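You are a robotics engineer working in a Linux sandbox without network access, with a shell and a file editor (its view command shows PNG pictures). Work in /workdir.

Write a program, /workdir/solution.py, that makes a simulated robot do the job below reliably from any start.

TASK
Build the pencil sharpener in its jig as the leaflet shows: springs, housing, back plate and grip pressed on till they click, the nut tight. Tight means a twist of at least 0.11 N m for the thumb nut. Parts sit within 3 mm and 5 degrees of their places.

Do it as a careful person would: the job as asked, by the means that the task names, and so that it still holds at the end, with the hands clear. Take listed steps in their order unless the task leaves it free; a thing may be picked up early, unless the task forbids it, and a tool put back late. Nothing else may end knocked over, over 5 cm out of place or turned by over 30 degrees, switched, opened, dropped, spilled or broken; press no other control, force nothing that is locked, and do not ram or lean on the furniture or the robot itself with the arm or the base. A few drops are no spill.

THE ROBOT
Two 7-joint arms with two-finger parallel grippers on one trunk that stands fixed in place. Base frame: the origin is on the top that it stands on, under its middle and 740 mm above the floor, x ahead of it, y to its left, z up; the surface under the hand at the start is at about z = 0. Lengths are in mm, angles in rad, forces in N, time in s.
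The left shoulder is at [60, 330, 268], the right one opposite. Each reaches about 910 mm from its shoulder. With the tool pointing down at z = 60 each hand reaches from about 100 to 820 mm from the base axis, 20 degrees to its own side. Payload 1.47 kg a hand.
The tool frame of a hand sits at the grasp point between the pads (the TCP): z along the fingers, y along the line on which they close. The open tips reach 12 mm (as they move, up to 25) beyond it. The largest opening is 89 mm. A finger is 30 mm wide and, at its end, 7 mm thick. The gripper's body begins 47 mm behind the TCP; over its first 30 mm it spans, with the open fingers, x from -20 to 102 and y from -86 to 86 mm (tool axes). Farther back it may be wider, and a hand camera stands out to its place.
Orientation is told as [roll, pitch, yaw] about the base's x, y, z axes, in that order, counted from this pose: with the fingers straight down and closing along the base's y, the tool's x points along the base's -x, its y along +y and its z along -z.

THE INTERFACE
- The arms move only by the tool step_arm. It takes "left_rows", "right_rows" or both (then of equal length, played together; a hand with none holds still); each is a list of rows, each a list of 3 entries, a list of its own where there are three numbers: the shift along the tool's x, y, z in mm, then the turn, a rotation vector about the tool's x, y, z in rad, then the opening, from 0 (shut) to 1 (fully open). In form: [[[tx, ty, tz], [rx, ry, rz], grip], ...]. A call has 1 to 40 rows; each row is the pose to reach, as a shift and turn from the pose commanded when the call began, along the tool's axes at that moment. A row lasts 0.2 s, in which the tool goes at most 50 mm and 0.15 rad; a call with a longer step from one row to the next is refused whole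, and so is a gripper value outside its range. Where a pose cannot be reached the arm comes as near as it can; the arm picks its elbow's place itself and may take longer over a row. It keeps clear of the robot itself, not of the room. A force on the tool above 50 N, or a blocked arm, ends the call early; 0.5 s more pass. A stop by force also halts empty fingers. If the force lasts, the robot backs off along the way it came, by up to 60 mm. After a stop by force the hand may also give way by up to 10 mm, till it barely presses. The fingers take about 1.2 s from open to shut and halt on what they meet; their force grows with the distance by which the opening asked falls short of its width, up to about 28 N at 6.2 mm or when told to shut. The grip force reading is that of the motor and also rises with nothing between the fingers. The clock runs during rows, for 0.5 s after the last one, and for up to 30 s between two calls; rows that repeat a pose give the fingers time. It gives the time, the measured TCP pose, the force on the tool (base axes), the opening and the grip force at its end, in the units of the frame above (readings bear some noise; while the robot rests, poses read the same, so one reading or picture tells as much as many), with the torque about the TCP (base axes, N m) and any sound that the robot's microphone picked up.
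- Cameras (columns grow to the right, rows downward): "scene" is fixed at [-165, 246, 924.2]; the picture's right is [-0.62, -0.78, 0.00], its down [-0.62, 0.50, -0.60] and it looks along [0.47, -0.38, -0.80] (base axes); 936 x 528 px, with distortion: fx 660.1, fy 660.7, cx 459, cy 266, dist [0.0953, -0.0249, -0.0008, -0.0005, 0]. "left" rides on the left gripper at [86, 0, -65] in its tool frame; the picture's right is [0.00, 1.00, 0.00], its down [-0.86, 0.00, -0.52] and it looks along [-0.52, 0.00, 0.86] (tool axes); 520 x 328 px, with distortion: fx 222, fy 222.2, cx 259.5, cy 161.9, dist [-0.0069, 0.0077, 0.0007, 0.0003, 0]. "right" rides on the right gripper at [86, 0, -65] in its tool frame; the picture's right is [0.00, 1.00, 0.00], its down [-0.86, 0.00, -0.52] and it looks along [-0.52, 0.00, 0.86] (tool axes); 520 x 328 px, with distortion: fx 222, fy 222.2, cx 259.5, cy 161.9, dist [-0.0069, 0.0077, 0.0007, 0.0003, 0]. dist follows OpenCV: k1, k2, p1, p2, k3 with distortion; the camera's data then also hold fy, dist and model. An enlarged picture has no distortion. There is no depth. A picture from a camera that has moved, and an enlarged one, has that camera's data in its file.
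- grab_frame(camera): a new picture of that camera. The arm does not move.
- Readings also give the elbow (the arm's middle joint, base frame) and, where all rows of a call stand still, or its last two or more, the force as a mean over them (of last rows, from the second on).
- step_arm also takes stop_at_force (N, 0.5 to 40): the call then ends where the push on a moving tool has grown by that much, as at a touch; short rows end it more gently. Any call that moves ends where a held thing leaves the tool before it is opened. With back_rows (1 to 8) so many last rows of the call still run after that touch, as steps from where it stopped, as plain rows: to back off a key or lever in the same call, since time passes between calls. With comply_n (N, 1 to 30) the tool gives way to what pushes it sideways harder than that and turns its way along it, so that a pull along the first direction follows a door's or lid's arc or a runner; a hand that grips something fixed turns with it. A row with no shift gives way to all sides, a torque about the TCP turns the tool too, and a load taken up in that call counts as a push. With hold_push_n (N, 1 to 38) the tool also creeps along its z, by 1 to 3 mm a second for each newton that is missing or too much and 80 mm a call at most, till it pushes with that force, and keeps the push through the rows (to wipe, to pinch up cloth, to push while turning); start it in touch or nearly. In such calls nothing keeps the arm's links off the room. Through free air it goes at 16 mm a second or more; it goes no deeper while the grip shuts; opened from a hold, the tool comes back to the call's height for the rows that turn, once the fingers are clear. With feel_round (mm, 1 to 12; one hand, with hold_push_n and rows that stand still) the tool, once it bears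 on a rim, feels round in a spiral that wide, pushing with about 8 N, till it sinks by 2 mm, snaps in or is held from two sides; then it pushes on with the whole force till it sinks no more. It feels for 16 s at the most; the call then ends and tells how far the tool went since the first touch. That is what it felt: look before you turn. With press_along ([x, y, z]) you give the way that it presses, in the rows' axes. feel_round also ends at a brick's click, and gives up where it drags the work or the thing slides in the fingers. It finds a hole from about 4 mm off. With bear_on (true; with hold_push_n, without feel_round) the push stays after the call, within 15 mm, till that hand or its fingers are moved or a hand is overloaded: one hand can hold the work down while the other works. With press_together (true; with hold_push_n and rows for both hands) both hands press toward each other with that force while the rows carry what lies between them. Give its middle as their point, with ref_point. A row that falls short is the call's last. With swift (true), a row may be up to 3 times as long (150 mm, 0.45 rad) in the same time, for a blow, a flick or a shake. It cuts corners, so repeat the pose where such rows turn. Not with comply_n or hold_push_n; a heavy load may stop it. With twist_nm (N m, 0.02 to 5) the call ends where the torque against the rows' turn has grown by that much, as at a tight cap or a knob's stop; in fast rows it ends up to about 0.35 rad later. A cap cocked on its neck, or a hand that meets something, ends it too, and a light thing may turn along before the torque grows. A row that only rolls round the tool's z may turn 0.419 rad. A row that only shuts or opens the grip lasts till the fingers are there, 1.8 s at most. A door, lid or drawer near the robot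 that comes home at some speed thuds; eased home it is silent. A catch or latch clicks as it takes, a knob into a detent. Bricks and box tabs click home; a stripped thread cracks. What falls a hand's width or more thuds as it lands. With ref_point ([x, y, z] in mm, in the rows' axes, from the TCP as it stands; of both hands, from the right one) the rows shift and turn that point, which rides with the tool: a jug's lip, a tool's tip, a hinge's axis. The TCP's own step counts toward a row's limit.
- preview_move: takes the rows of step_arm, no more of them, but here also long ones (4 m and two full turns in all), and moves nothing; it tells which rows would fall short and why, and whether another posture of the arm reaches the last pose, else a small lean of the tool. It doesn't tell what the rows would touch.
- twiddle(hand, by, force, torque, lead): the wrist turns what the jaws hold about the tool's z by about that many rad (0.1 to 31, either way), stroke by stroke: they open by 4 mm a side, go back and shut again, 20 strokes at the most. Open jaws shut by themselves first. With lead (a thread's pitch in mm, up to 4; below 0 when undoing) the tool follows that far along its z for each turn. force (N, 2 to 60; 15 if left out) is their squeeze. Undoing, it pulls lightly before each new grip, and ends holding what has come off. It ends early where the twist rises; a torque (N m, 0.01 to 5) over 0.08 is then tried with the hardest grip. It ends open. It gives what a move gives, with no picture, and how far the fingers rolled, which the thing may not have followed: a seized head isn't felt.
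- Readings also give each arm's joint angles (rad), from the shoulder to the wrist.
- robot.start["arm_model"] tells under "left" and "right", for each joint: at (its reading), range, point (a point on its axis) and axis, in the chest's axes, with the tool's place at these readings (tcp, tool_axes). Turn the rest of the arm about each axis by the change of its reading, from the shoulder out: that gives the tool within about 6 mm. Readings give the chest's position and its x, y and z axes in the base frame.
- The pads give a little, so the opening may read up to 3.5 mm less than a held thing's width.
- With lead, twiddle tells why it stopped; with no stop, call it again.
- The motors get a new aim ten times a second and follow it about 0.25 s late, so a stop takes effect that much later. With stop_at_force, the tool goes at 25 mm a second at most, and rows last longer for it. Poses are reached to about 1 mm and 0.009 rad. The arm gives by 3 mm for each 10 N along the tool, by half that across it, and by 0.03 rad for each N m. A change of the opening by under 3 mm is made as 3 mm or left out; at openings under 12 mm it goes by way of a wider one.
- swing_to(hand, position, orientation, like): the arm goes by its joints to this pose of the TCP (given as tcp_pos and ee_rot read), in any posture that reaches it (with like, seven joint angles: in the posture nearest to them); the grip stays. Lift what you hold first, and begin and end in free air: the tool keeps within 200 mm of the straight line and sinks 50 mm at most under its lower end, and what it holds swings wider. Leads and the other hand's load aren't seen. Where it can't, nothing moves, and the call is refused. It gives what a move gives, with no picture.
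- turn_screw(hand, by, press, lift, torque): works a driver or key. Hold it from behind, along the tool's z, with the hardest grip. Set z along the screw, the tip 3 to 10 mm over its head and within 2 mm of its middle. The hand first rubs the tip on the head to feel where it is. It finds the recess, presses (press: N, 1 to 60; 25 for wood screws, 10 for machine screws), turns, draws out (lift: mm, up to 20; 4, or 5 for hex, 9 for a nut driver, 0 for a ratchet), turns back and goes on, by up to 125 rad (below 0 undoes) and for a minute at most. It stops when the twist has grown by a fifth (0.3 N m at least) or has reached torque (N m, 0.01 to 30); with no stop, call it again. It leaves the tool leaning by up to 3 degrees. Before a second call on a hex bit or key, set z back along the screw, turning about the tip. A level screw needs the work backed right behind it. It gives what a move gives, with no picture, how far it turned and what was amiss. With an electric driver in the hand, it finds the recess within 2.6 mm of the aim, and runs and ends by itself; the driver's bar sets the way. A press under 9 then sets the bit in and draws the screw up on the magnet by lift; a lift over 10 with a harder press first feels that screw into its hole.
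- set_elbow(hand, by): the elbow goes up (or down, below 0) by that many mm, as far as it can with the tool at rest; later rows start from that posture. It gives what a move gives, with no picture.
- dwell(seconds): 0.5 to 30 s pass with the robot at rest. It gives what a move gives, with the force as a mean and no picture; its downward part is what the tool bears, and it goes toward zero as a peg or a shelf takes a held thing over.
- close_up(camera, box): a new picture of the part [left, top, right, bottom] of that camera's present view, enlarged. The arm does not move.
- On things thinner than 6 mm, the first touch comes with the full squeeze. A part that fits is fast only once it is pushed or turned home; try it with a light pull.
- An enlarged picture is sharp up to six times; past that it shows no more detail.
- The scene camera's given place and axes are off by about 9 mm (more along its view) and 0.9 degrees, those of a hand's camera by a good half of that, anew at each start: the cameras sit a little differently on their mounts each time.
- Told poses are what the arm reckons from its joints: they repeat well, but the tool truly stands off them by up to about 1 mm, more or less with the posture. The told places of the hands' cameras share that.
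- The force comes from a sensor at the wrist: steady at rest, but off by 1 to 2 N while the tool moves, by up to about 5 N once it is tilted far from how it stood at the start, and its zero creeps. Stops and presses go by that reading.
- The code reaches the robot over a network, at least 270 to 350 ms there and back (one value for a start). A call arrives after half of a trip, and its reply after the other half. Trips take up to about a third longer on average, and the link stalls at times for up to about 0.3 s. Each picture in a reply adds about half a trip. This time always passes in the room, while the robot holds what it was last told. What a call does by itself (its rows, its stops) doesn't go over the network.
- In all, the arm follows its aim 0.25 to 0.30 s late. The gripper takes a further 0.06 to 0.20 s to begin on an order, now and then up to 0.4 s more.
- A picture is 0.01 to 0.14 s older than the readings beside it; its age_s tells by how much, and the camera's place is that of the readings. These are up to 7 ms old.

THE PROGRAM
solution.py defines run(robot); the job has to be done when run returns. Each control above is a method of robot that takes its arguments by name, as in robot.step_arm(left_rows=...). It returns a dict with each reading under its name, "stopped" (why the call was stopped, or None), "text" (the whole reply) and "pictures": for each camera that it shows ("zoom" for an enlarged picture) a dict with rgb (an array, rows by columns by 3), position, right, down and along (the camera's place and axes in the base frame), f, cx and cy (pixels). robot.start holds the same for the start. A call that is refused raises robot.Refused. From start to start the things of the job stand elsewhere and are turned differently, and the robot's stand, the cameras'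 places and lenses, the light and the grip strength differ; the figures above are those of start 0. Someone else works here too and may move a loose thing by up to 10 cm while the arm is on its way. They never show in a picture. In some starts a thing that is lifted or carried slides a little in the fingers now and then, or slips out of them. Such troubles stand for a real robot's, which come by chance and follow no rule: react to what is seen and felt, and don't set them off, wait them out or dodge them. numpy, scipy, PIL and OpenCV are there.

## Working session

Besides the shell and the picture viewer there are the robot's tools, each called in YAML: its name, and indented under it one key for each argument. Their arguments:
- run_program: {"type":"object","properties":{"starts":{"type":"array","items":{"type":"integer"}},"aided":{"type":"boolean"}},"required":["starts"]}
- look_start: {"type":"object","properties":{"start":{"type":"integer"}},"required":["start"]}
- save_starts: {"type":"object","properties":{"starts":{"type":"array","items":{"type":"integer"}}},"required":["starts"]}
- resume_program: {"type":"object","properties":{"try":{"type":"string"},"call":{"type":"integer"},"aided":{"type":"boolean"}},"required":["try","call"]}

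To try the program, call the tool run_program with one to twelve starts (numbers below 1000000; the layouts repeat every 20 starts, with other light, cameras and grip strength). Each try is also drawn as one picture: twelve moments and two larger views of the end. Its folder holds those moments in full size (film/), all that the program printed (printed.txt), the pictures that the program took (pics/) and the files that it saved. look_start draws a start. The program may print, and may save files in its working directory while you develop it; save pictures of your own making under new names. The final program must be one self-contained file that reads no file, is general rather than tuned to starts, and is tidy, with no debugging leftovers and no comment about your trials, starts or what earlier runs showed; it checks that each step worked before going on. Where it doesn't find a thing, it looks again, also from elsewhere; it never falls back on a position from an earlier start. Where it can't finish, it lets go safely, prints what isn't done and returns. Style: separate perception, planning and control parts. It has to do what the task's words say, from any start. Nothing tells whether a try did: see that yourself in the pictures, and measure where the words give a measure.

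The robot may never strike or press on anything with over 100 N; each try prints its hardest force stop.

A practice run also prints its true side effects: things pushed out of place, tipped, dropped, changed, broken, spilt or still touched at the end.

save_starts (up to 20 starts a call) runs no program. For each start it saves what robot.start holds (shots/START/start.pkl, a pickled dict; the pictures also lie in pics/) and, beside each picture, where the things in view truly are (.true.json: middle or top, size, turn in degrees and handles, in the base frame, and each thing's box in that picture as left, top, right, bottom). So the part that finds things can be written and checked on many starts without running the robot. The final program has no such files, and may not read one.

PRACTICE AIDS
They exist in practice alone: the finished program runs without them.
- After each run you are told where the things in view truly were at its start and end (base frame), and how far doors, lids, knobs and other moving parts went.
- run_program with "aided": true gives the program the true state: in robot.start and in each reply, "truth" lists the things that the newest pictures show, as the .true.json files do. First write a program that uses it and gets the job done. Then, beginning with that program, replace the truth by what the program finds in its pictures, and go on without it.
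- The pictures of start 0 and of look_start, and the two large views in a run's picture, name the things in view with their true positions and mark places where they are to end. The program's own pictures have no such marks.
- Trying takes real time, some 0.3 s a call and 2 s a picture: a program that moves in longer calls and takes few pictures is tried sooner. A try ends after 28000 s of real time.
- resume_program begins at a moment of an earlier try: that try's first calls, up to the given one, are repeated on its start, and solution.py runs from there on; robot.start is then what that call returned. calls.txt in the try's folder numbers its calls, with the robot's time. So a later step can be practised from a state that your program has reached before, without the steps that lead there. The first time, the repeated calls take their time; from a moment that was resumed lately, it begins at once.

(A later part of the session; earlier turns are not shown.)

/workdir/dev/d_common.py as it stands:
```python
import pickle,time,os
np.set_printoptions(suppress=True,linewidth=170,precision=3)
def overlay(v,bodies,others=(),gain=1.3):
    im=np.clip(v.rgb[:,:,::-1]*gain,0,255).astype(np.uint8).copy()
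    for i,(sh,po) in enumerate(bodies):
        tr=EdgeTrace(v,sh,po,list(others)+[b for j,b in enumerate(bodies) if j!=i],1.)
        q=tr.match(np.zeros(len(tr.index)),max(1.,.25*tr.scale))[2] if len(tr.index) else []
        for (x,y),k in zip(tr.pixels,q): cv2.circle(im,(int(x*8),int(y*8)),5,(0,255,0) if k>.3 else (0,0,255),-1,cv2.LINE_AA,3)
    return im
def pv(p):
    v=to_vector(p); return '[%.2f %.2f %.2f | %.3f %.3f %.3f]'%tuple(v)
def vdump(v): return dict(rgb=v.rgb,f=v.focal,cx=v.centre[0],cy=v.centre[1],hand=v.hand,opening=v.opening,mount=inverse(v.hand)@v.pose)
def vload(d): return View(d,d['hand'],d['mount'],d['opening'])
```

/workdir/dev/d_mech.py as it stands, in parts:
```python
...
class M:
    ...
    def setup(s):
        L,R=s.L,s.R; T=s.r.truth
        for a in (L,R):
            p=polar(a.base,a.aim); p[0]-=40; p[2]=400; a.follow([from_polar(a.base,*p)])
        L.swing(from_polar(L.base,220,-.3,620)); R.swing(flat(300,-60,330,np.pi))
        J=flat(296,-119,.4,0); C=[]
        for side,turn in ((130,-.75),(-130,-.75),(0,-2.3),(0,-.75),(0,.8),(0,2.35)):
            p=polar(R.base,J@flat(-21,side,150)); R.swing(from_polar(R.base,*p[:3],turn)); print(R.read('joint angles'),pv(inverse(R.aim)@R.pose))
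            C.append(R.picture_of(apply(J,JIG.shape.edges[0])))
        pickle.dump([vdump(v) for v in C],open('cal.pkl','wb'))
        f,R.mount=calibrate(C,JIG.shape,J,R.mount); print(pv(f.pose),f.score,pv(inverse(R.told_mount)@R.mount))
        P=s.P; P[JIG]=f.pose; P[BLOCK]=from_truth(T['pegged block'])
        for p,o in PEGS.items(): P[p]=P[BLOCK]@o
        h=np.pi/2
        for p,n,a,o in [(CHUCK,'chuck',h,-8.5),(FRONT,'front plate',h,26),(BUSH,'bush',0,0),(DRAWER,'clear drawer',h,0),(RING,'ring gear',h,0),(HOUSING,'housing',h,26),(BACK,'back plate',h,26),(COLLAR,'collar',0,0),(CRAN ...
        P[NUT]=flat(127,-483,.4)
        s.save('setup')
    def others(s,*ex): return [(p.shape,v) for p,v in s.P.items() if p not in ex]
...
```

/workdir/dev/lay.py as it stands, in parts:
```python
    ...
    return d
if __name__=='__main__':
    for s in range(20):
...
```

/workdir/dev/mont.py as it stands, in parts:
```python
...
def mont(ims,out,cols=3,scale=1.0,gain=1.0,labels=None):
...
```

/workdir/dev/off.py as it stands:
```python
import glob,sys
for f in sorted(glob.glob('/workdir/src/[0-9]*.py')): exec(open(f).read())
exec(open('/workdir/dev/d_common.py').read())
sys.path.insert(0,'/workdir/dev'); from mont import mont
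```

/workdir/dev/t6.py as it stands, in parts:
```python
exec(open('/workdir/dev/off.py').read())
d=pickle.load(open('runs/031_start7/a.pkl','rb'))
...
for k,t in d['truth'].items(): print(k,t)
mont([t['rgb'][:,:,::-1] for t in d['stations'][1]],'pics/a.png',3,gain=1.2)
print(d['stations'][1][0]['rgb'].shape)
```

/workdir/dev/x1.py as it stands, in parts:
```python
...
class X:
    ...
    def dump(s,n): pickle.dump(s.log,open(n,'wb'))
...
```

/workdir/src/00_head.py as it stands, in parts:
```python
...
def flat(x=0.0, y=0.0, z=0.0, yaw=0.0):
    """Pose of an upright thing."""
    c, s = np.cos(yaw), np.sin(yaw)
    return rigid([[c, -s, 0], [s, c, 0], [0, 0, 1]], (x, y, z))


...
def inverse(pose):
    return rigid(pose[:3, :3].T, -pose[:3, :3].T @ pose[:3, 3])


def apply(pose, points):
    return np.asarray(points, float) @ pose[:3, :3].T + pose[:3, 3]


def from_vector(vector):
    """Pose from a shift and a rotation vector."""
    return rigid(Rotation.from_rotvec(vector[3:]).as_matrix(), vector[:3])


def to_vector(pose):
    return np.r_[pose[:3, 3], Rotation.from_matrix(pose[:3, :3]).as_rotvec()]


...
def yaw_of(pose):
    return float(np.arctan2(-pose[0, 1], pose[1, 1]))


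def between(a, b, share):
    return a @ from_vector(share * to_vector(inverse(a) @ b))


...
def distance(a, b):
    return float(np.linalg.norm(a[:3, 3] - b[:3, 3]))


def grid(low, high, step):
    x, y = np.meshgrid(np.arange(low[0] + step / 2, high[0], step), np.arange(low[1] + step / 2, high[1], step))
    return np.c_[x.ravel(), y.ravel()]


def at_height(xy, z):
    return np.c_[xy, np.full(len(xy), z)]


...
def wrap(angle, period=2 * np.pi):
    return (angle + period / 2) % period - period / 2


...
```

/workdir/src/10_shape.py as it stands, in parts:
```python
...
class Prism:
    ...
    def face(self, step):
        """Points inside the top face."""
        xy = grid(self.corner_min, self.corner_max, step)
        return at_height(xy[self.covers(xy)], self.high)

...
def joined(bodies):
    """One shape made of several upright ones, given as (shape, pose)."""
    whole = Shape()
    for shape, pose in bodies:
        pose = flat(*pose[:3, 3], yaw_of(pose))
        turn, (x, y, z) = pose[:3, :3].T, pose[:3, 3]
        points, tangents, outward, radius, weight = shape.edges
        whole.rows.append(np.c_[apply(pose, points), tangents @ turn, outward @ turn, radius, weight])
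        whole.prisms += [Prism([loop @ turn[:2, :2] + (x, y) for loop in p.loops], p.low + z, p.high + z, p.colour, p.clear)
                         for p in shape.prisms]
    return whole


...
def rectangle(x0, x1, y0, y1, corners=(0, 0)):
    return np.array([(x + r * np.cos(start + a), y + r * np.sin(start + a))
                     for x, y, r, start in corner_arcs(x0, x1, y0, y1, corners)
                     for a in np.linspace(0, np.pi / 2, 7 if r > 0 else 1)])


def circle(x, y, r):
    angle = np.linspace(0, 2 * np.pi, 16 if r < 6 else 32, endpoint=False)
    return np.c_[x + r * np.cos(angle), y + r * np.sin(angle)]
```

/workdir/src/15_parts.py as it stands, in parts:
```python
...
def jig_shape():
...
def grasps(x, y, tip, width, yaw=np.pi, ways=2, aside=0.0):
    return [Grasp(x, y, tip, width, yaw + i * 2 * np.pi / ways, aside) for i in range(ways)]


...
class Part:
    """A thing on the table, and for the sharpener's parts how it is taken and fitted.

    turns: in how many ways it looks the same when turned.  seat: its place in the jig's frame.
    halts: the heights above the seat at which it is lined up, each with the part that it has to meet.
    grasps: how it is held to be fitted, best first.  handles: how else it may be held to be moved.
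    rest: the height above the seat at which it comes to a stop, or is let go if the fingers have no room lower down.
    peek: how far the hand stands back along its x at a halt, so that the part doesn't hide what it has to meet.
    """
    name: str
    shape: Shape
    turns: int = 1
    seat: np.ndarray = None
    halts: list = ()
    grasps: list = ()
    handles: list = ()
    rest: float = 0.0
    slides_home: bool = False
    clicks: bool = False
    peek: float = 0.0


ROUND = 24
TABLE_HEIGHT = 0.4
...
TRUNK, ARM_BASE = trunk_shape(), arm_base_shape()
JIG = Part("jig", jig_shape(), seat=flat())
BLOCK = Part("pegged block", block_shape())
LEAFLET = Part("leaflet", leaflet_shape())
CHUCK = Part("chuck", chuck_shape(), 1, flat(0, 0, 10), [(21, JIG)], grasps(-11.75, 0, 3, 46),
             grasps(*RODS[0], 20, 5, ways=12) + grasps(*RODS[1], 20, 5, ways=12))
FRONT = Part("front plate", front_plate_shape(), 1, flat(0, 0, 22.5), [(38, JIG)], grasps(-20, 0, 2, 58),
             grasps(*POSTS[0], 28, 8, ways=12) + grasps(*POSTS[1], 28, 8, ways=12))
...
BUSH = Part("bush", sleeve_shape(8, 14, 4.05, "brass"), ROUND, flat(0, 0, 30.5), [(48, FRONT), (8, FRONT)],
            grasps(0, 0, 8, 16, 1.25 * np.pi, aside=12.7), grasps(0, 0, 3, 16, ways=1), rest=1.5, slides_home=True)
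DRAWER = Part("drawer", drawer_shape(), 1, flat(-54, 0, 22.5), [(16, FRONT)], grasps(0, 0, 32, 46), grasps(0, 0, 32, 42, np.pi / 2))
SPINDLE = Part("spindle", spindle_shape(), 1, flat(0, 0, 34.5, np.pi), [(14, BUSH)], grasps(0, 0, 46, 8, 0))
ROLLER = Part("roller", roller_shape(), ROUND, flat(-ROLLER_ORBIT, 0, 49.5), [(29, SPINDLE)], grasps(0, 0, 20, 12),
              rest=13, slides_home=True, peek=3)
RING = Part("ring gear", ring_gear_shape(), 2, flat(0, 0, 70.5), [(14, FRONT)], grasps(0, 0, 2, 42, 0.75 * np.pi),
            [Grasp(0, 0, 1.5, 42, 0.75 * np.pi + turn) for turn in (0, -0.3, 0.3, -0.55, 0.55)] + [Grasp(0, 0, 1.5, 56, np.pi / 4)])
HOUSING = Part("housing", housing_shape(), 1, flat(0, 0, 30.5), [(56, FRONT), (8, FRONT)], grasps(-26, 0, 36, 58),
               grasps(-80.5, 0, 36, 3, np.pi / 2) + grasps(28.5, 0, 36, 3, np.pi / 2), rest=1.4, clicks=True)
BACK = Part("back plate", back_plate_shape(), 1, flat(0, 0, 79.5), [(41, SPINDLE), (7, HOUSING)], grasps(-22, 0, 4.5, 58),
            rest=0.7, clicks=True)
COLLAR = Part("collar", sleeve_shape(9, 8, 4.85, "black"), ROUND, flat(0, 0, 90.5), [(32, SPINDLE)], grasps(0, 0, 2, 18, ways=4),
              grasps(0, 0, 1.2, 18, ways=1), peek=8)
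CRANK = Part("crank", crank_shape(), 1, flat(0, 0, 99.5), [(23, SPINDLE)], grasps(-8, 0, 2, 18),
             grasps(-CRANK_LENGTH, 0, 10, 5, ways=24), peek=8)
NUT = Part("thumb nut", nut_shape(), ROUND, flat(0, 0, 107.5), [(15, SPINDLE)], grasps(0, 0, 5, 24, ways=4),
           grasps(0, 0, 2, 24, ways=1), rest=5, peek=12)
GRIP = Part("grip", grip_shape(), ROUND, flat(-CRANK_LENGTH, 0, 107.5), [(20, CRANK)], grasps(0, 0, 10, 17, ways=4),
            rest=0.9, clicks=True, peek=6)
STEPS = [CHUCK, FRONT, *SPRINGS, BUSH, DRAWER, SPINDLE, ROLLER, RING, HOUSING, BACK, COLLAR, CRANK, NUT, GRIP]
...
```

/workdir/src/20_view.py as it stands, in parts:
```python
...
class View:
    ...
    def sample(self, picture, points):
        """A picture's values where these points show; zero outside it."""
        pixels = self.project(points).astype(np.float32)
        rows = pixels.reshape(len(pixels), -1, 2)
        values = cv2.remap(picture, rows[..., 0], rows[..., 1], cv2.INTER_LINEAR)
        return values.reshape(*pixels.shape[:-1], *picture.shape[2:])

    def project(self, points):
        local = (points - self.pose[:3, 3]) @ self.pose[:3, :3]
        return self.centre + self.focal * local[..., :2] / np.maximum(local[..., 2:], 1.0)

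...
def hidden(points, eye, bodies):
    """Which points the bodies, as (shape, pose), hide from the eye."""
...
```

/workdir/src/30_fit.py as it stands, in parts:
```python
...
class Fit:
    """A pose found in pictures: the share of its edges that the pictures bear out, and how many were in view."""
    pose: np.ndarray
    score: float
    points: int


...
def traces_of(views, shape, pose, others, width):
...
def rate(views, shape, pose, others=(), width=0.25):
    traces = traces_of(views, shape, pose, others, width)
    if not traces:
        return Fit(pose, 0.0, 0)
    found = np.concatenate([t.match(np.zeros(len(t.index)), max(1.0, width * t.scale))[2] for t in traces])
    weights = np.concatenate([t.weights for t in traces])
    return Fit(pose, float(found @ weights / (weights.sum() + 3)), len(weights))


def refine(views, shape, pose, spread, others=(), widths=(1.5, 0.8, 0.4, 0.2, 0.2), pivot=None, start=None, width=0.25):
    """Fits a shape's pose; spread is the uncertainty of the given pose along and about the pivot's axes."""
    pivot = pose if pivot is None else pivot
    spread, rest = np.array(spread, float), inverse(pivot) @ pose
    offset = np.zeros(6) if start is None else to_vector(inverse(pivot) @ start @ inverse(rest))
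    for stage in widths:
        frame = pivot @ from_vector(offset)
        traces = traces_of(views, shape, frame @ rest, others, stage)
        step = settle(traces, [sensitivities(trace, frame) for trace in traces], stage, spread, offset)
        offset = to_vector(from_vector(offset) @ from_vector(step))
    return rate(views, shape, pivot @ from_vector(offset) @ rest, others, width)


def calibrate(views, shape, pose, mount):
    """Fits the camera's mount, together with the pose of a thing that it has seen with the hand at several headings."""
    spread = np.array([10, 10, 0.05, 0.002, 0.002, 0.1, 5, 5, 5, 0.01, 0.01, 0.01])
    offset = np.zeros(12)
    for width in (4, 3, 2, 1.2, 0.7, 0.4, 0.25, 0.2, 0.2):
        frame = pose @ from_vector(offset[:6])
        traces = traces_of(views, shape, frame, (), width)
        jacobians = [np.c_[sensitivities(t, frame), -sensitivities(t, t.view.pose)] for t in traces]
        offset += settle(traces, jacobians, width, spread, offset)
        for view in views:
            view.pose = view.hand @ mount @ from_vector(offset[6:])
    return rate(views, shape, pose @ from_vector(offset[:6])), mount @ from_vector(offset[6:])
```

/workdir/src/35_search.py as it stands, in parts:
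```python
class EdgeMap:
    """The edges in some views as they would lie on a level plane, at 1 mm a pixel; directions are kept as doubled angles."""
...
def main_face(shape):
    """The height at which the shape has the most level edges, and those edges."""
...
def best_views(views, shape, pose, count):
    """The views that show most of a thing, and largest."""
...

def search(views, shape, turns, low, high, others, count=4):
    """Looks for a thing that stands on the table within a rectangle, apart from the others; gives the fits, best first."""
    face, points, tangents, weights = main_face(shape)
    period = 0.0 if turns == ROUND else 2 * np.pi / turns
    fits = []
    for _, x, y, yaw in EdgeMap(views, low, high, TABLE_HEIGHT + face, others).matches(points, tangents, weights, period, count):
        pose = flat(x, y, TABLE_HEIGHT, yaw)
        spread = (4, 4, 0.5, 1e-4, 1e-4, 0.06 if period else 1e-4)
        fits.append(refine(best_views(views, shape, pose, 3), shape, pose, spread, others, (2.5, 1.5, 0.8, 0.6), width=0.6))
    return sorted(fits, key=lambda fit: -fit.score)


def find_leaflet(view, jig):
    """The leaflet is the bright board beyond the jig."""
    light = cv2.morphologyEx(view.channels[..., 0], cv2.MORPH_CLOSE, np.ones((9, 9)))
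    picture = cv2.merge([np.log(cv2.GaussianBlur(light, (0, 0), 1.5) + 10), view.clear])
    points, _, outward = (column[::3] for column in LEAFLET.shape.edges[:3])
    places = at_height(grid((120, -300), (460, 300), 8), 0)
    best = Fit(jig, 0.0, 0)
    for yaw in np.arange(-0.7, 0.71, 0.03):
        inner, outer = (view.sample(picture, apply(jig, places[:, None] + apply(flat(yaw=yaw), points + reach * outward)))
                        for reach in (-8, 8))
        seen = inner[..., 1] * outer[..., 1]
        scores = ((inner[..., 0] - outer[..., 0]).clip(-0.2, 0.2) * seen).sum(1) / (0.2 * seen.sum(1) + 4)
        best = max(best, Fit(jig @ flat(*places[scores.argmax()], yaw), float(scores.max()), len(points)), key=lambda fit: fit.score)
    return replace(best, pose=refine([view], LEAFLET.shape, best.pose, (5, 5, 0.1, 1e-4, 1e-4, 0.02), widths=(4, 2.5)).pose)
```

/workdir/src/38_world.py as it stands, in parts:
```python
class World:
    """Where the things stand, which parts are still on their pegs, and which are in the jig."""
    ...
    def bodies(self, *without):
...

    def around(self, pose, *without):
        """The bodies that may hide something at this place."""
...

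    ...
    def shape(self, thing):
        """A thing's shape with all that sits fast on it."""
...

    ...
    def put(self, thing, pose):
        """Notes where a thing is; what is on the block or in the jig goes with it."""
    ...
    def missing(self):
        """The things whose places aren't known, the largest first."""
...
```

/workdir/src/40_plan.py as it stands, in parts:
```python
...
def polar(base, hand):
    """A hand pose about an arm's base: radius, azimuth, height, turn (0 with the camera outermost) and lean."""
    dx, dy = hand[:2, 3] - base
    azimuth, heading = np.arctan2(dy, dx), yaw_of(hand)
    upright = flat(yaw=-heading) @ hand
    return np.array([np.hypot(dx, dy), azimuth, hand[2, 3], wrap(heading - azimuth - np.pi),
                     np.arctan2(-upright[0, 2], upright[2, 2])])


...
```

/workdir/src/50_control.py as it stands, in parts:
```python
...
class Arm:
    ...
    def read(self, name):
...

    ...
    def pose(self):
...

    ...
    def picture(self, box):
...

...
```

View /workdir/pics/a.png

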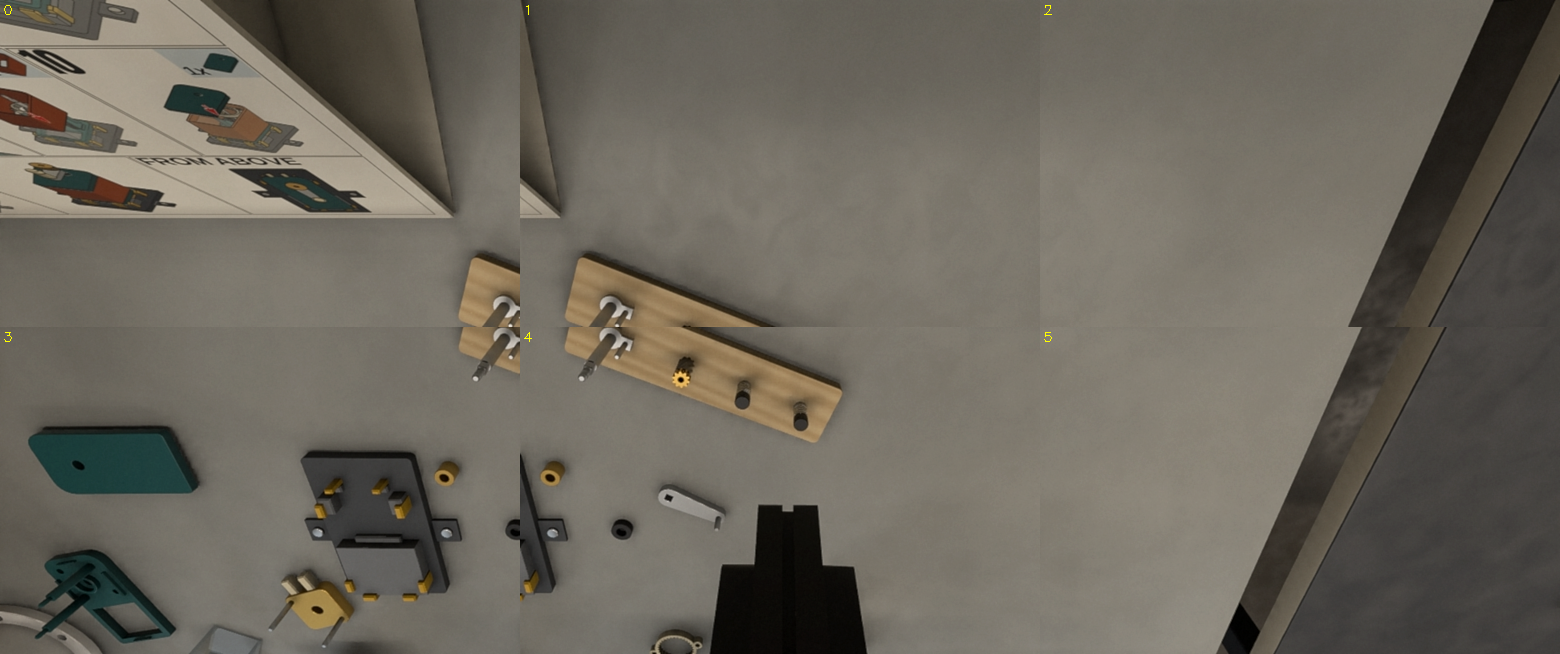

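```bash
cd /workdir && cat > dev/t7.py <<'E'
exec(open('/workdir/dev/off.py').read())
cv2.setNumThreads(1)
h=np.pi/2
TR={CHUCK:('chuck',h,-8.5),FRONT:('front plate',h,26),BUSH:('bush',0,0),DRAWER:('clear drawer',h,0),RING:('ring gear',h,0),HOUSING:('housing',h,26),BACK:('back plate',h,26),COLLAR:('collar',0,0),CRANK:('crank',h,21.5),GRIP:('crank grip',0,0),NUT:('thumb nut',0,0),BLOCK:('pegged block',0,0)}
def tpose(T,p):
    n,a,o=TR[p]
    if n not in T: return None
    t=T[n]
    if p is CRANK: a=0; return flat(*t['centre'][:2],.4,np.radians(t['yaw'])+np.pi)@flat(o)
    return flat(*t['centre'][:2],.4,np.radians(t['yaw'])+a)@flat(o)
def load(f):
    d=pickle.load(open(f,'rb'))
    for t in d['stations'][0]: t['mount']=d['mount']
    d['S']=[[vload(t) for t in s] for s in d['stations']]
    return d
def tints(views,shape,pose,others):
    out={}
    ring=apply(pose,at_height(circle(0,0,shape.radius+8),0))
    for v in views:
        pic=cv2.merge([*cv2.split(np.log(v.rgb.astype(np.float32)+6)),v.clear]); eye=v.pose[:3,3]
        t=v.sample(pic,ring[~hidden(ring+[0,0,1],eye,others+[(shape,pose)])]) if (~hidden(ring+[0,0,1],eye,others+[(shape,pose)])).any() else np.zeros((1,4)); t=t[t[:,3]>.99,:3]
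        if len(t)<4: continue
        t=np.median(t,0)
        for p in shape.prisms:
            q=apply(pose,p.face(2*shape.spacing)+[0,0,.5])
            if not len(q): continue
            q=q[~hidden(q,eye,others+[(shape,pose)])]
            if not len(q): continue
            s=v.sample(pic,q); s=s[s[:,3]>.99,:3]-t
            out.setdefault(p.colour,[]).append(np.c_[s.mean(1),s[:,0]-s[:,1],(s[:,0]+s[:,1])/2-s[:,2]])
    return {k:np.vstack(x) for k,x in out.items()}
if __name__=='__main__':
    res=[]
    for f in sorted(glob.glob('runs/03[01]_*/a.pkl'))[int(sys.argv[1])::2]:
        d=load(f)
        if 'mount' not in d: continue
        W=World([np.array([60,-330]),np.array([60,330])]); W.put(JIG,d['jig']); V=sum(d['S'],[]); lf=find_leaflet(vload(dict(d['leaflet'],mount=d['mount'])),d['jig']); W.put(LEAFLET,lf.pose)
        c=apply(W.frame,at_height(rectangle(*World.AREA.T.ravel()),0))[:,:2]; t0=time.time()
        for p in W.missing():
            tp=tpose(d['truth'],p); oth=W.stand+W.bodies(); sh=W.shape(p)
            F=search(V,sh,p.turns,c.min(0),c.max(0),oth,5)
            best=None
            for k in F:
                ok=tp is not None and distance(k.pose,tp)<8 and (p.turns==ROUND or abs(wrap(yaw_of(k.pose)-yaw_of(tp),2*np.pi/p.turns))<.2)
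                T=tints(best_views(V,sh,k.pose,3),sh,k.pose,W.around(k.pose))
                res.append(dict(run=f,part=p.name,ok=ok,has=tp is not None,score=k.score,points=k.points,pose=k.pose,tp=tp,tints=T))
                if ok and best is None: best=k
            if best: W.put(p,best.pose)
            elif tp is not None: W.put(p,tp)
        print(f,time.time()-t0,flush=True)
    pickle.dump(res,open(f'/tmp/res{sys.argv[1]}.pkl','wb'))
E
export OMP_NUM_THREADS=1 OPENBLAS_NUM_THREADS=1; (python dev/t7.py 0 & python dev/t7.py 1; wait) 2>&1 | tail -20
```

```text
runs/030_start0/a.pkl 24.75601363182068
runs/030_start12/a.pkl 24.900965690612793
runs/030_start3/a.pkl 19.695749282836914
runs/031_start1/a.pkl 25.1077241897583
runs/031_start13/a.pkl 19.684170484542847
runs/031_start15/a.pkl 19.67567014694214
runs/031_start17/a.pkl 31.635469436645508
runs/031_start18/a.pkl 33.201525926589966
runs/031_start19/a.pkl 31.882251024246216
runs/031_start2/a.pkl 36.95480227470398
runs/031_start5/a.pkl 32.68972897529602
runs/031_start3/a.pkl 44.95137691497803
runs/031_start6/a.pkl 30.917904376983643
runs/031_start7/a.pkl 32.39929437637329
runs/031_start9/a.pkl 32.956016063690186
```

```bash
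cd /workdir && cat > dev/t8.py <<'E'
import pickle,numpy as np
np.set_printoptions(suppress=True,linewidth=200,precision=2)
R=pickle.load(open('/tmp/res0.pkl','rb'))+pickle.load(open('/tmp/res1.pkl','rb'))
for p in dict.fromkeys(r['part'] for r in R):
    X=[r for r in R if r['part']==p]; runs=sorted({r['run'] for r in X})
    good=[max([r['score'] for r in X if r['run']==u and r['ok']],default=0 if any(r['has'] for r in X if r['run']==u) else -1) for u in runs]
    bad=[max([r['score'] for r in X if r['run']==u and not r['ok']],default=0) for u in runs]
    print(p); print('  good',np.array(good)); print('  bad ',np.array(bad))
    for c in dict.fromkeys(c for r in X for c in r['tints']):
        m=np.array([np.median(r['tints'][c],0) for r in X if r['ok'] and c in r['tints'] and len(r['tints'][c])])
        if len(m): print('    ',c,m.min(0),np.median(m,0),m.max(0))
print([u[5:-6] for u in runs])
E
python dev/t8.py
```

```text
front plate
  good [0.72 0.8  0.69 0.7  0.71 0.78 0.76 0.78 0.78 0.7  0.7  0.76 0.74 0.77 0.68]
  bad  [0.35 0.37 0.33 0.31 0.31 0.31 0.33 0.34 0.24 0.32 0.31 0.3  0.3  0.32 0.27]
     teal [-0.71 -0.6  -0.34] [-0.64 -0.44 -0.27] [-0.55 -0.37 -0.22]
pegged block
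  good [0.64 0.66 0.69 0.66 0.75 0.73 0.72 0.71 0.72 0.64 0.7  0.71 0.69 0.71 0.69]
  bad  [0.32 0.28 0.24 0.32 0.35 0.29 0.3  0.3  0.28 0.28 0.25 0.33 0.29 0.32 0.25]
     wood [0.04 0.12 0.29] [0.06 0.13 0.3 ] [0.16 0.14 0.31]
     steel [-0.27 -0.   -0.03] [-0.1   0.01 -0.  ] [0.16 0.02 0.03]
     brass [-0.31  0.14  0.57] [-0.01  0.19  0.62] [0.42 0.22 0.68]
     black [-0.92  0.01 -0.01] [-0.75  0.03  0.02] [-0.42  0.07  0.1 ]
housing
  good [0.88 0.9  0.85 0.85 0.93 0.92 0.92 0.9  0.91 0.88 0.83 0.86 0.88 0.91 0.86]
  bad  [0.74 0.72 0.62 0.7  0.73 0.8  0.78 0.74 0.75 0.74 0.64 0.69 0.75 0.71 0.7 ]
     red [-0.47  0.51  0.54] [-0.42  0.64  0.99] [-0.15  0.67  1.08]
back plate
  good [0.68 0.66 0.88 0.79 0.81 0.83 0.79 0.76 0.73 0.71 0.79 0.78 0.78 0.81 0.79]
  bad  [0.5  0.51 0.6  0.59 0.6  0.61 0.59 0.55 0.55 0.51 0.54 0.56 0.56 0.6  0.56]
     teal [-0.62 -0.57 -0.33] [-0.38 -0.31 -0.19] [-0.18 -0.18 -0.12]
chuck
  good [0.69 0.77 0.74 0.75 0.77 0.75 0.78 0.81 0.8  0.73 0.75 0.76 0.73 0.77 0.73]
  bad  [0.62 0.71 0.7  0.67 0.71 0.69 0.71 0.74 0.72 0.67 0.7  0.7  0.67 0.72 0.67]
     brass [-0.27  0.15  0.59] [-0.1   0.19  0.65] [0.07 0.2  0.71]
     steel [-0.26 -0.02 -0.05] [-0.07 -0.   -0.01] [0.09 0.02 0.02]
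     cream [0.17 0.05 0.15] [0.28 0.06 0.17] [0.32 0.07 0.19]
ring gear
  good [0.   0.   0.   0.   0.   0.44 0.42 0.39 0.   0.   0.44 0.   0.   0.   0.  ]
  bad  [0.72 0.74 0.74 0.71 0.77 0.76 0.75 0.74 0.76 0.71 0.75 0.75 0.72 0.74 0.72]
     cream [0.04 0.03 0.1 ] [0.1  0.04 0.12] [0.15 0.04 0.13]
drawer
  good [0.43 0.56 0.52 0.53 0.49 0.49 0.55 0.59 0.53 0.54 0.5  0.54 0.57 0.62 0.52]
  bad  [0.25 0.38 0.31 0.34 0.31 0.33 0.29 0.3  0.23 0.34 0.29 0.36 0.33 0.44 0.33]
     clear [-0.06 -0.06 -0.08] [-0.04 -0.04 -0.05] [ 0.07 -0.03 -0.04]
     red [-0.46  0.62  0.3 ] [-0.4   0.81  0.44] [-0.27  0.9   0.49]
crank
  good [0.68 0.79 0.65 0.8  0.65 0.83 0.67 0.73 0.7  0.63 0.63 0.69 0.59 0.79 0.73]
  bad  [0.32 0.54 0.27 0.38 0.39 0.52 0.47 0.48 0.45 0.44 0.46 0.44 0.31 0.47 0.35]
     steel [-0.17 -0.02 -0.05] [ 0.07 -0.01 -0.03] [ 0.25  0.   -0.01]
grip
  good [0.46 0.57 0.57 0.57 0.56 0.52 0.57 0.61 0.58 0.53 0.53 0.58 0.53 0.58 0.52]
  bad  [0.36 0.49 0.4  0.41 0.4  0.32 0.41 0.45 0.38 0.29 0.4  0.43 0.39 0.42 0.43]
     cream [0.31 0.04 0.11] [0.35 0.04 0.14] [0.37 0.06 0.18]
thumb nut
  good [0.79 0.78 0.   0.85 0.82 0.82 0.82 0.82 0.83 0.77 0.77 0.84 0.74 0.79 0.76]
  bad  [0.32 0.35 0.37 0.31 0.33 0.35 0.35 0.38 0.29 0.45 0.4  0.38 0.4  0.32 0.44]
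     brass [-0.41  0.11  0.55] [-0.15  0.19  0.69] [0.34 0.2  0.71]
collar
  good [0.75 0.75 0.78 0.77 0.79 0.78 0.77 0.77 0.79 0.72 0.79 0.8  0.74 0.79 0.73]
  bad  [0.34 0.45 0.41 0.41 0.32 0.4  0.39 0.37 0.35 0.42 0.41 0.43 0.38 0.38 0.4 ]
     black [-1.3  -0.   -0.03] [-0.84  0.01 -0.01] [-0.56  0.02  0.  ]
bush
  good [0.77 0.89 0.84 0.85 0.79 0.81 0.85 0.86 0.81 0.8  0.82 0.82 0.73 0.81 0.82]
  bad  [0.25 0.31 0.36 0.23 0.28 0.27 0.25 0.28 0.27 0.25 0.29 0.23 0.31 0.25 0.2 ]
     brass [-0.19  0.16  0.51] [-0.06  0.18  0.59] [0.34 0.19 0.62]
['030_start0', '030_start12', '030_start3', '031_start1', '031_start13', '031_start15', '031_start17', '031_start18', '031_start19', '031_start2', '031_start3', '031_start5', '031_start6', '031_start7', '031_start9']
```

```bash
cd /workdir && python - <<'E'
import re
p='src/35_search.py'; s=open(p).read()
old=s[s.index('def search('):s.index('def find_leaflet')]
new='''def share_in_view(views, shape, pose, others):
    points = apply(pose, shape.edges[0][::5] + (0, 0, 0.5))
    seen = [(view.sample(view.clear, points) > 0.5) & ~hidden(points, view.pose[:3, 3], others)
            for view in best_views(views, shape, pose, 3)]
    return float(np.any(seen, 0).mean()) if seen else 0.0


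def colour_match(views, shape, pose, others):
    """The share of its top faces that show the right tint beside the grey table, for the worst of a shape's colours."""
    matches, bodies = {}, [(shape, pose), *others]
    beside = apply(pose, at_height(circle(0, 0, shape.radius + 8), 0.5))
    for view in views:
        table = view.tints(beside, bodies)
        for prism in shape.prisms:
            if prism.colour in TINTS and len(table) > 3:
                tints = view.tints(apply(pose, prism.face(2 * shape.spacing) + (0, 0, 0.5)), bodies) - np.median(table, 0)
                low, high = TINTS[prism.colour]
                matches.setdefault(prism.colour, []).extend(((tints > low) & (tints < high)).all(1))
    return min([float(np.mean(found)) for found in matches.values() if len(found) > 5], default=1.0)


def examine(views, shape, pose, turns, others):
    """Fits a thing that may stand at about this pose; the score tells how well edges and colours agree."""
    views = best_views(views, shape, pose, 3)
    spread = (4, 4, 0.05, 1e-4, 1e-4, 1e-4 if turns == ROUND else 0.06)
    fit = refine(views, shape, pose, spread, others, (2.5, 1.5, 0.8, 0.6), width=0.6)
    return replace(fit, score=fit.score * min(1.0, 0.3 + 1.4 * colour_match(views, shape, fit.pose, others)))


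def search(views, shape, turns, low, high, others):
    """The best fit for a thing that stands in full view on the table, within a rectangle and apart from the others."""
    face, points, tangents, weights = main_face(shape)
    edges = EdgeMap(views, low, high, TABLE_HEIGHT + face, others)
    fits = [examine(views, shape, flat(x, y, TABLE_HEIGHT, yaw), turns, others)
            for _, x, y, yaw in edges.matches(points, tangents, weights, 0.0 if turns == ROUND else 2 * np.pi / turns, 4)]
    fits = [fit for fit in fits if share_in_view(views, shape, fit.pose, others) > 0.8]
    best = max(fits, key=lambda fit: fit.score, default=Fit(flat(), 0.0))
    if turns == 1 and best.score > 0.2:
        middle = flat(*(shape.prisms[0].corner_min + shape.prisms[0].corner_max) / 2)
        poses = [best.pose @ middle @ flat(yaw=quarter * np.pi / 2) @ inverse(middle) for quarter in (1, 2, 3)]
        best = max(best, *(examine(views, shape, pose, turns, others) for pose in poses), key=lambda fit: fit.score)
    return best


'''
s=s.replace(old,new)
s=s.replace('Fit(jig, 0.0, 0)','Fit(jig, 0.0)').replace('float(scores.max()), len(points))','float(scores.max()))')
s='''# Bounds on brightness, red over green and yellow over blue, as logarithms of the ratios to the table.
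TINTS = {"teal": ((-3, -3, -3), (0.2, -0.1, 0.0)), "red": ((-3, 0.25, 0.0), (0.3, 3, 3)),
         "brass": ((-1, 0.04, 0.3), (1, 0.4, 1.2)), "wood": ((-0.5, 0.05, 0.15), (0.5, 0.25, 0.5)),
         "cream": ((-0.1, -0.02, 0.06), (1, 0.15, 0.3)), "black": ((-3, -0.2, -0.2), (-0.25, 0.2, 0.2))}


'''+s
open(p,'w').write(s)
p='src/30_fit.py'; s=open(p).read()
s=s.replace('''    """A pose found in pictures: the share of its edges that the pictures bear out, and how many were in view."""
    pose: np.ndarray
    score: float
    points: int
''','''    """A pose found in pictures, and the share of its edges that the pictures bear out."""
    pose: np.ndarray
    score: float
''').replace('Fit(pose, 0.0, 0)','Fit(pose, 0.0)').replace(', len(weights))',')')
s=s.replace('''pivot=None, start=None, width=0.25''','''pivot=None, width=0.25''').replace('''    offset = np.zeros(6) if start is None else to_vector(inverse(pivot) @ start @ inverse(rest))
''','''    offset = np.zeros(6)
''')
open(p,'w').write(s)
p='src/20_view.py'; s=open(p).read()
s=s.replace('''    def project(self, points):''','''    def tints(self, points, bodies):
        """Brightness, red over green and yellow over blue, as logarithms, at those of the points that can be seen."""
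        points = points[(self.sample(self.clear, points) > 0.99) & ~hidden(points, self.pose[:3, 3], bodies)]
        r, g, b = np.log(self.sample(self.rgb, points) + 6.0).T
        return np.c_[(r + g + b) / 3, r - g, (r + g) / 2 - b]

    def project(self, points):''')
s=s.replace('''        pixels = self.project(points).astype(np.float32)
        rows = pixels.reshape''','''        if not len(points):
            return np.zeros((0, *picture.shape[2:]))
        pixels = self.project(points).astype(np.float32)
        rows = pixels.reshape''')
open(p,'w').write(s)
E
cat > dev/t9.py <<'E'
exec(open('/workdir/dev/t7.py').read().split("def tints")[0])
TR[RING]=('ring gear',np.pi/4,0)
res=[]
for f in sorted(glob.glob('runs/03[01]_*/a.pkl'))[int(sys.argv[1])::2]:
    d=load(f); lf=find_leaflet(vload(dict(d['leaflet'],mount=d['mount'])),d['jig']); t0=time.time()
    for si,V in enumerate(d['S']):
        W=World([np.array([60,-330]),np.array([60,330])]); W.put(JIG,d['jig']); W.put(LEAFLET,lf.pose)
        c=apply(W.frame,at_height(rectangle(*World.AREA.T.ravel()),0))[:,:2]
        for p in W.missing():
            tp=tpose(d['truth'],p); k=search(V,W.shape(p),p.turns,c.min(0),c.max(0),W.stand+W.bodies())
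            ok=tp is not None and distance(k.pose,tp)<8 and (p.turns==ROUND or abs(wrap(yaw_of(k.pose)-yaw_of(tp),2*np.pi/p.turns))<.2)
            res.append(dict(run=f,st=si,part=p.name,ok=ok,score=k.score,pose=k.pose,tp=tp,vis=share_in_view(V,W.shape(p),tp,W.stand+W.bodies()) if tp is not None else -1))
            if ok and k.score>.4: W.put(p,k.pose)
    print(f,time.time()-t0,flush=True)
pickle.dump(res,open(f'/tmp/res{sys.argv[1]}.pkl','wb'))
E
cat > dev/t10.py <<'E'
exec(open('/workdir/dev/off.py').read())
np.set_printoptions(suppress=True,linewidth=200,precision=2)
R=pickle.load(open('/tmp/res0.pkl','rb'))+pickle.load(open('/tmp/res1.pkl','rb'))
for p in dict.fromkeys(r['part'] for r in R):
    X=[r for r in R if r['part']==p]; g=sorted(r['score'] for r in X if r['ok'])
    print(p,len(g),'good',np.array(g[:6]),'bad',[(round(r['score'],2),r['run'][5:-6],r['st'],round(distance(r['pose'],r['tp']))) for r in sorted(X,key=lambda r:-r['score']) if not r['ok']][:3])
    print('     missed',[(r['run'][5:-6],r['st'],round(r['vis'],2)) for r in X if not r['ok'] and r['vis']>.85], 'err max %.1f'%max(distance(r['pose'],r['tp']) for r in X if r['ok']))
E
export OMP_NUM_THREADS=1 OPENBLAS_NUM_THREADS=1; (python dev/t9.py 0 & python dev/t9.py 1; wait) 2>&1 | tail -5; python dev/t10.py
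```

```text
Still running in the background as job /tmp/bash_jobs.1000/9a8f6f2498ab (pid 5245).
```

```bash
cat /tmp/bash_jobs.1000/9a8f6f2498ab/stdout /tmp/bash_jobs.1000/9a8f6f2498ab/stderr; cd /workdir; tail -40 runs/029_start0/printed.txt | cut -c1-220; ls runs/029_start0; ls runs/029_start0/film | head -20
```

```text
runs/031_start5/a.pkl 75.61743092536926
runs/031_start3/a.pkl 105.27660369873047
runs/031_start7/a.pkl 62.33142375946045
runs/031_start6/a.pkl 59.13359975814819
runs/031_start9/a.pkl 50.38001799583435
front plate 30 good [0.66 0.67 0.69 0.7  0.7  0.71] bad [(0.34, '031_start18', 1, 128), (0.33, '031_start1', 1, 118), (0.32, '031_start13', 3, 105)]
     missed [] err max 2.1
pegged block 36 good [0.65 0.65 0.68 0.68 0.69 0.69] bad [(0.1, '030_start12', 0, 59), (0.09, '031_start2', 0, 89), (0.08, '031_start6', 2, 82)]
     missed [] err max 2.0
housing 27 good [0.76 0.84 0.85 0.85 0.86 0.86] bad [(0.12, '031_start17', 3, 272), (0.12, '030_start12', 1, 300), (0.11, '031_start7', 1, 205)]
     missed [] err max 2.0
back plate 47 good [0.66 0.7  0.7  0.71 0.73 0.73] bad [(0.43, '031_start18', 3, 91), (0.29, '031_start19', 3, 101), (0.07, '031_start5', 3, 399)]
     missed [] err max 2.5
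chuck 41 good [0.7  0.71 0.71 0.72 0.72 0.73] bad [(0.08, '031_start5', 3, 228), (0.07, '031_start18', 3, 314), (0.07, '031_start1', 3, 196)]
     missed [] err max 3.2
ring gear 45 good [0.42 0.49 0.6  0.7  0.71 0.72] bad [(0.43, '031_start5', 1, 1), (0.3, '031_start17', 1, 542), (0.23, '031_start6', 2, 131)]
     missed [] err max 2.6
drawer 32 good [0.47 0.47 0.47 0.48 0.49 0.49] bad [(0.37, '031_start17', 2, 132), (0.31, '031_start9', 1, 133), (0.24, '030_start12', 1, 239)]
     missed [('031_start9', 1, 1.0)] err max 2.7
crank 34 good [0.58 0.63 0.64 0.64 0.65 0.66] bad [(0.46, '031_start18', 2, 556), (0.46, '030_start12', 0, 169), (0.43, '031_start15', 0, 170)]
     missed [('031_start13', 0, 1.0), ('031_start17', 3, 0.92), ('031_start6', 0, 1.0), ('031_start2', 0, 1.0)] err max 2.2
grip 32 good [0.44 0.47 0.48 0.48 0.51 0.51] bad [(0.22, '031_start18', 0, 418), (0.21, '031_start2', 0, 288), (0.2, '031_start7', 1, 287)]
     missed [] err max 2.0
thumb nut 32 good [0.71 0.71 0.73 0.74 0.75 0.78] bad [(0.47, '031_start9', 0, 332), (0.42, '031_start9', 3, 334), (0.42, '031_start6', 0, 368)]
     missed [] err max 3.5
collar 47 good [0.64 0.67 0.69 0.69 0.73 0.73] bad [(0.48, '031_start1', 1, 480), (0.16, '031_start17', 1, 104), (0.16, '031_start19', 1, 132)]
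     missed [] err max 3.7
bush 51 good [0.72 0.73 0.75 0.75 0.78 0.78] bad [(0.36, '030_start12', 1, 236), (0.33, '030_start12', 3, 17), (0.23, '031_start5', 3, 305)]
     missed [] err max 4.0
left_tcp_pos: [270.0, 265.2, 619.8]
left_ee_rot: [0.003, 0.0, 2.838]
left_ft_force: [0.7, 0.4, 0.2]
left_ft_torque: [-0.07, 0.1, -0.01]
left_grip_width: 88.8
left_gripper_force: 0.1
left
z 30.20 F [-0.7  0.6 -0.1] w 22.8
   # 377 step_arm stopped in row 1 (right hand): touch's line, as far along as the tool got {}
thumb nut look [0.16 0.66 -0.12 | 0.000 -0.000 -0.000] 0.77 [('[0.07 0.66 -0.22 | -0.000 -0.000 1.833]', 0.88), ('[4.08 4.11 -0.10 | 0.000 0.000 1.833]', 0.28)]
 at grasp [0.12 -0.26 -0.25 | -0.000 -0.002 -0.001] z 29.90 F [-0.4  0.7  0.2] w 37.7
 shut z 30.20 F [-0.3  0.4  0.4] w 22.4 in hand [-0.20 0.02 -0.08 | -0.002 0.001 0.003] 0.79
 lifted z 60.00 F [-0.4  0.9 -0.2] w 22.4
 halt 15 held change [0.09 -0.03 -0.16 | 0.001 -0.011 0.001] 0.77 174
   jig [-0.33 0.05 -0.40 | 0.000 -0.000 0.001] 0.47 2742
   base spindle [0.54 -0.54 0.02 | 0.001 -0.005 -0.819] 0.68 148 top [-0.201  0.489]
   arrive 1 [-0.15 -0.12 -0.18 | 0.000 0.000 -0.001]
   # 398 step_arm stopped in row 1 (right hand): touch's line, as far along as the tool got {}
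   lower: above seat [-0.44 -0.26 4.92 | 0.000 0.000 -0.001] z 143.10 F [-0.7  0.4  0.7] w 22.0
== saved nut on call 399 t 617.0
 crank 158.0 sp-cr 0.0 nut-sp -136.0 [([275.0, -110.0, 109.0], 9), ([295.0, -119.0, 119.0], 0)]
0 z 137.00 F [-1.8 -2.7  7.7] w 22.0 [-0.2   0.01  0.02] -2.6 [-0.134 -0.581  0.864  2.677  0.538  0.944  2.171] 630.0 19
 crank 155.0 sp-cr 0.0 nut-sp -60.0 [([275.0, -109.0, 109.0], 9), ([296.0, -119.0, 119.0], 0)]
1 z 138.00 F [-1.1  0.2  3.5] w 23.7 [-0.12 -0.04  0.03] -2.6 [-0.124 -0.578  0.852  2.677  0.536  0.942  2.176] 646.0 52
 crank 127.0 sp-cr 0.0 nut-sp 29.0 [([283.0, -101.0, 109.0], 9), ([296.0, -119.0, 118.0], 0)]
2 z 136.70 F [-1.  -1.9  5.1] w 22.0 [-0.2  -0.04  0.02] -2.6 [-0.141 -0.581  0.871  2.676  0.541  0.946  2.168] 661.4 81
 crank 118.0 sp-cr 0.0 nut-sp 111.0 [([285.0, -99.0, 109.0], 9), ([296.0, -119.0, 117.0], 0)]
3 z 136.80 F [-0.9 -2.   4.9] w 23.7 [-0.19 -0.08  0.01] -2.59 [-0.119 -0.569  0.853  2.677  0.524  0.935  2.183] 676.9 110
 crank 106.0 sp-cr 0.0 nut-sp -176.0 [([290.0, -97.0, 109.0], 10), ([296.0, -119.0, 117.0], 1)]
4 z 137.70 F [-1.9 -1.   4.9] w 23.2 [-0.09 -0.01  0.03] -2.6 [-0.136 -0.581  0.864  2.676  0.539  0.946  2.175] 693.0 142
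 crank 100.0 sp-cr 0.0 nut-sp -105.0 [([291.0, -97.0, 109.0], 8), ([296.0, -119.0, 116.0], 0)]
5 z 137.80 F [-1.1 -2.2  5.1] w 22.4 [-0.14 -0.05  0.02] -2.6 [-0.131 -0.581  0.859  2.677  0.536  0.946  2.176] 708.8 170
 crank 93.0 sp-cr 0.0 nut-sp -41.0 [([294.0, -97.0, 110.0], 5), ([296.0, -119.0, 115.0], 0)]
6 z 137.60 F [-1.1 -2.5  4.9] w 23.9 [-0.12 -0.06  0.03] -2.6 [-0.124 -0.576  0.853  2.677  0.531  0.942  2.182] 723.9 194
 crank 81.0 sp-cr 0.0 nut-sp 33.0 [([299.0, -98.0, 111.0], 2), ([296.0, -119.0, 115.0], 0)]
7 z 137.70 F [-1.  -2.3  4.9] w 22.4 [-0.11 -0.01  0.01] -2.6 [-0.127 -0.581  0.857  2.677  0.534  0.944  2.175] 740.5 227
 crank -40.0 sp-cr -2.0 nut-sp -132.0 [([312.0, -133.0, 112.0], 0), ([296.0, -119.0, 114.0], 0)]
8 z 138.80 F [-2.  -2.1  5.6] w 23.9 [-0.08 -0.04  0.02] -2.59 [-0.15  -0.59   0.874  2.672  0.552  0.956  2.155] 759.0 263
 crank 24.0 sp-cr -2.0 nut-sp -134.0 [([316.0, -111.0, 112.0], 0), ([296.0, -119.0, 114.0], 0)]
== saved run down call 439 t 769.2
calls.txt
film
film.png
o001_crank_look.png
o002_crank_shut.png
o003_crank_halt.png
o004_crank_halt.png
o005_crank_placed.png
o006_crank_placed.png
o007_thumb_nut_look.png
o008_thumb_nut_shut.png
o009_thumb_nut_halt.png
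o010_thumb_nut_halt.png
pics
printed.txt
solution.py
st_617.0.pkl
st_769.2.pkl
v001_crank_look.pkl
v002_crank_shut.pkl
v004_crank_halt.pkl
v006_crank_placed.pkl
v007_thumb_nut_look.pkl
v008_thumb_nut_shut.pkl
v010_thumb_nut_halt.pkl
00_520s.png
01_548s.png
02_548s.png
03_579s.png
04_610s.png
05_646s.png
06_646s.png
07_685s.png
08_724s.png
09_767s.png
10_767s.png
11_769s.png
```

```bash
cd /workdir && python - <<'E'
p='src/15_parts.py'; s=open(p).read()
s=s.replace('''so that the part doesn't hide what it has to meet.
    """''','''so that the part doesn't hide what it has to meet.
    sure: the score from which on a search counts as having found it.
    """''').replace('''    peek: float = 0.0
''','''    peek: float = 0.0
    sure: float = 0.55
''')
s=s.replace('JIG = Part("jig", jig_shape(), seat=flat())','JIG = Part("jig", jig_shape(), seat=flat(), sure=0.47)')
s=s.replace('''[(16, FRONT)], grasps(0, 0, 32, 46), grasps(0, 0, 32, 42, np.pi / 2))''','''[(16, FRONT)], grasps(0, 0, 32, 46),
              grasps(0, 0, 32, 42, np.pi / 2), sure=0.42)''')
s=s.replace('rest=0.9, clicks=True, peek=6)','rest=0.9, clicks=True, peek=6, sure=0.38)')
open(p,'w').write(s)

p='src/00_head.py'; s=open(p).read()
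s=s.replace('''def between(a, b, share):''','''def upright(pose):
    return flat(*pose[:3, 3], yaw_of(pose))


def between(a, b, share):''')
s=s.replace('''def grid(low''','''def distance_across(a, b):
    return float(np.linalg.norm(a[:2, 3] - b[:2, 3]))


def grid(low''')
open(p,'w').write(s)
p='src/10_shape.py'; s=open(p).read()
s=s.replace('pose = flat(*pose[:3, 3], yaw_of(pose))','pose = upright(pose)')
open(p,'w').write(s)
p='src/20_view.py'; s=open(p).read()
s=s.replace('upright','standing')
open(p,'w').write(s)
p='src/30_fit.py'; s=open(p).read()
s=s.replace('def calibrate(views, shape, pose, mount):','def calibrate(views, shape, pose, others, mount):').replace('traces_of(views, shape, frame, (), width)','traces_of(views, shape, frame, others, width)').replace('pose @ from_vector(offset[:6])), mount','pose @ from_vector(offset[:6]), others), mount')
open(p,'w').write(s)
p='src/40_plan.py'; s=open(p).read()
s=s.replace('''    upright = flat(yaw=-heading) @ hand
''','''    axis = (flat(yaw=-heading) @ hand)[:3, 2]
''').replace('''wrap(heading - azimuth - np.pi),
                     np.arctan2(-upright[0, 2], upright[2, 2])])''','''wrap(heading - azimuth - np.pi), np.arctan2(-axis[0], axis[2])])''')
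open(p,'w').write(s)
E
cat > dev/t11.py <<'E'
exec(open('/workdir/dev/t7.py').read().split("def tints")[0])
ims=[]
for r,si in (('031_start13',0),('031_start17',3),('031_start6',0),('031_start2',0)):
    d=load(f'runs/{r}/a.pkl'); V=d['S'][si]; tp=tpose(d['truth'],CRANK); v=best_views(V,CRANK.shape,tp,1)[0]
    k=examine(V,CRANK.shape,tp,1,[]); c=v.project(apply(tp,[-20,0,4])).astype(int); print(k.score)
    ims.append(cv2.resize(cv2.getRectSubPix(v.rgb[:,:,::-1].copy(),(120,120),tuple(map(float,c))),None,fx=3,fy=3))
mont(ims,'pics/a.png',4)
E
python dev/t11.py
```

```text
0.6437518763269243
0.6692871215531386
0.5734120997579969
0.6114456134737765
```

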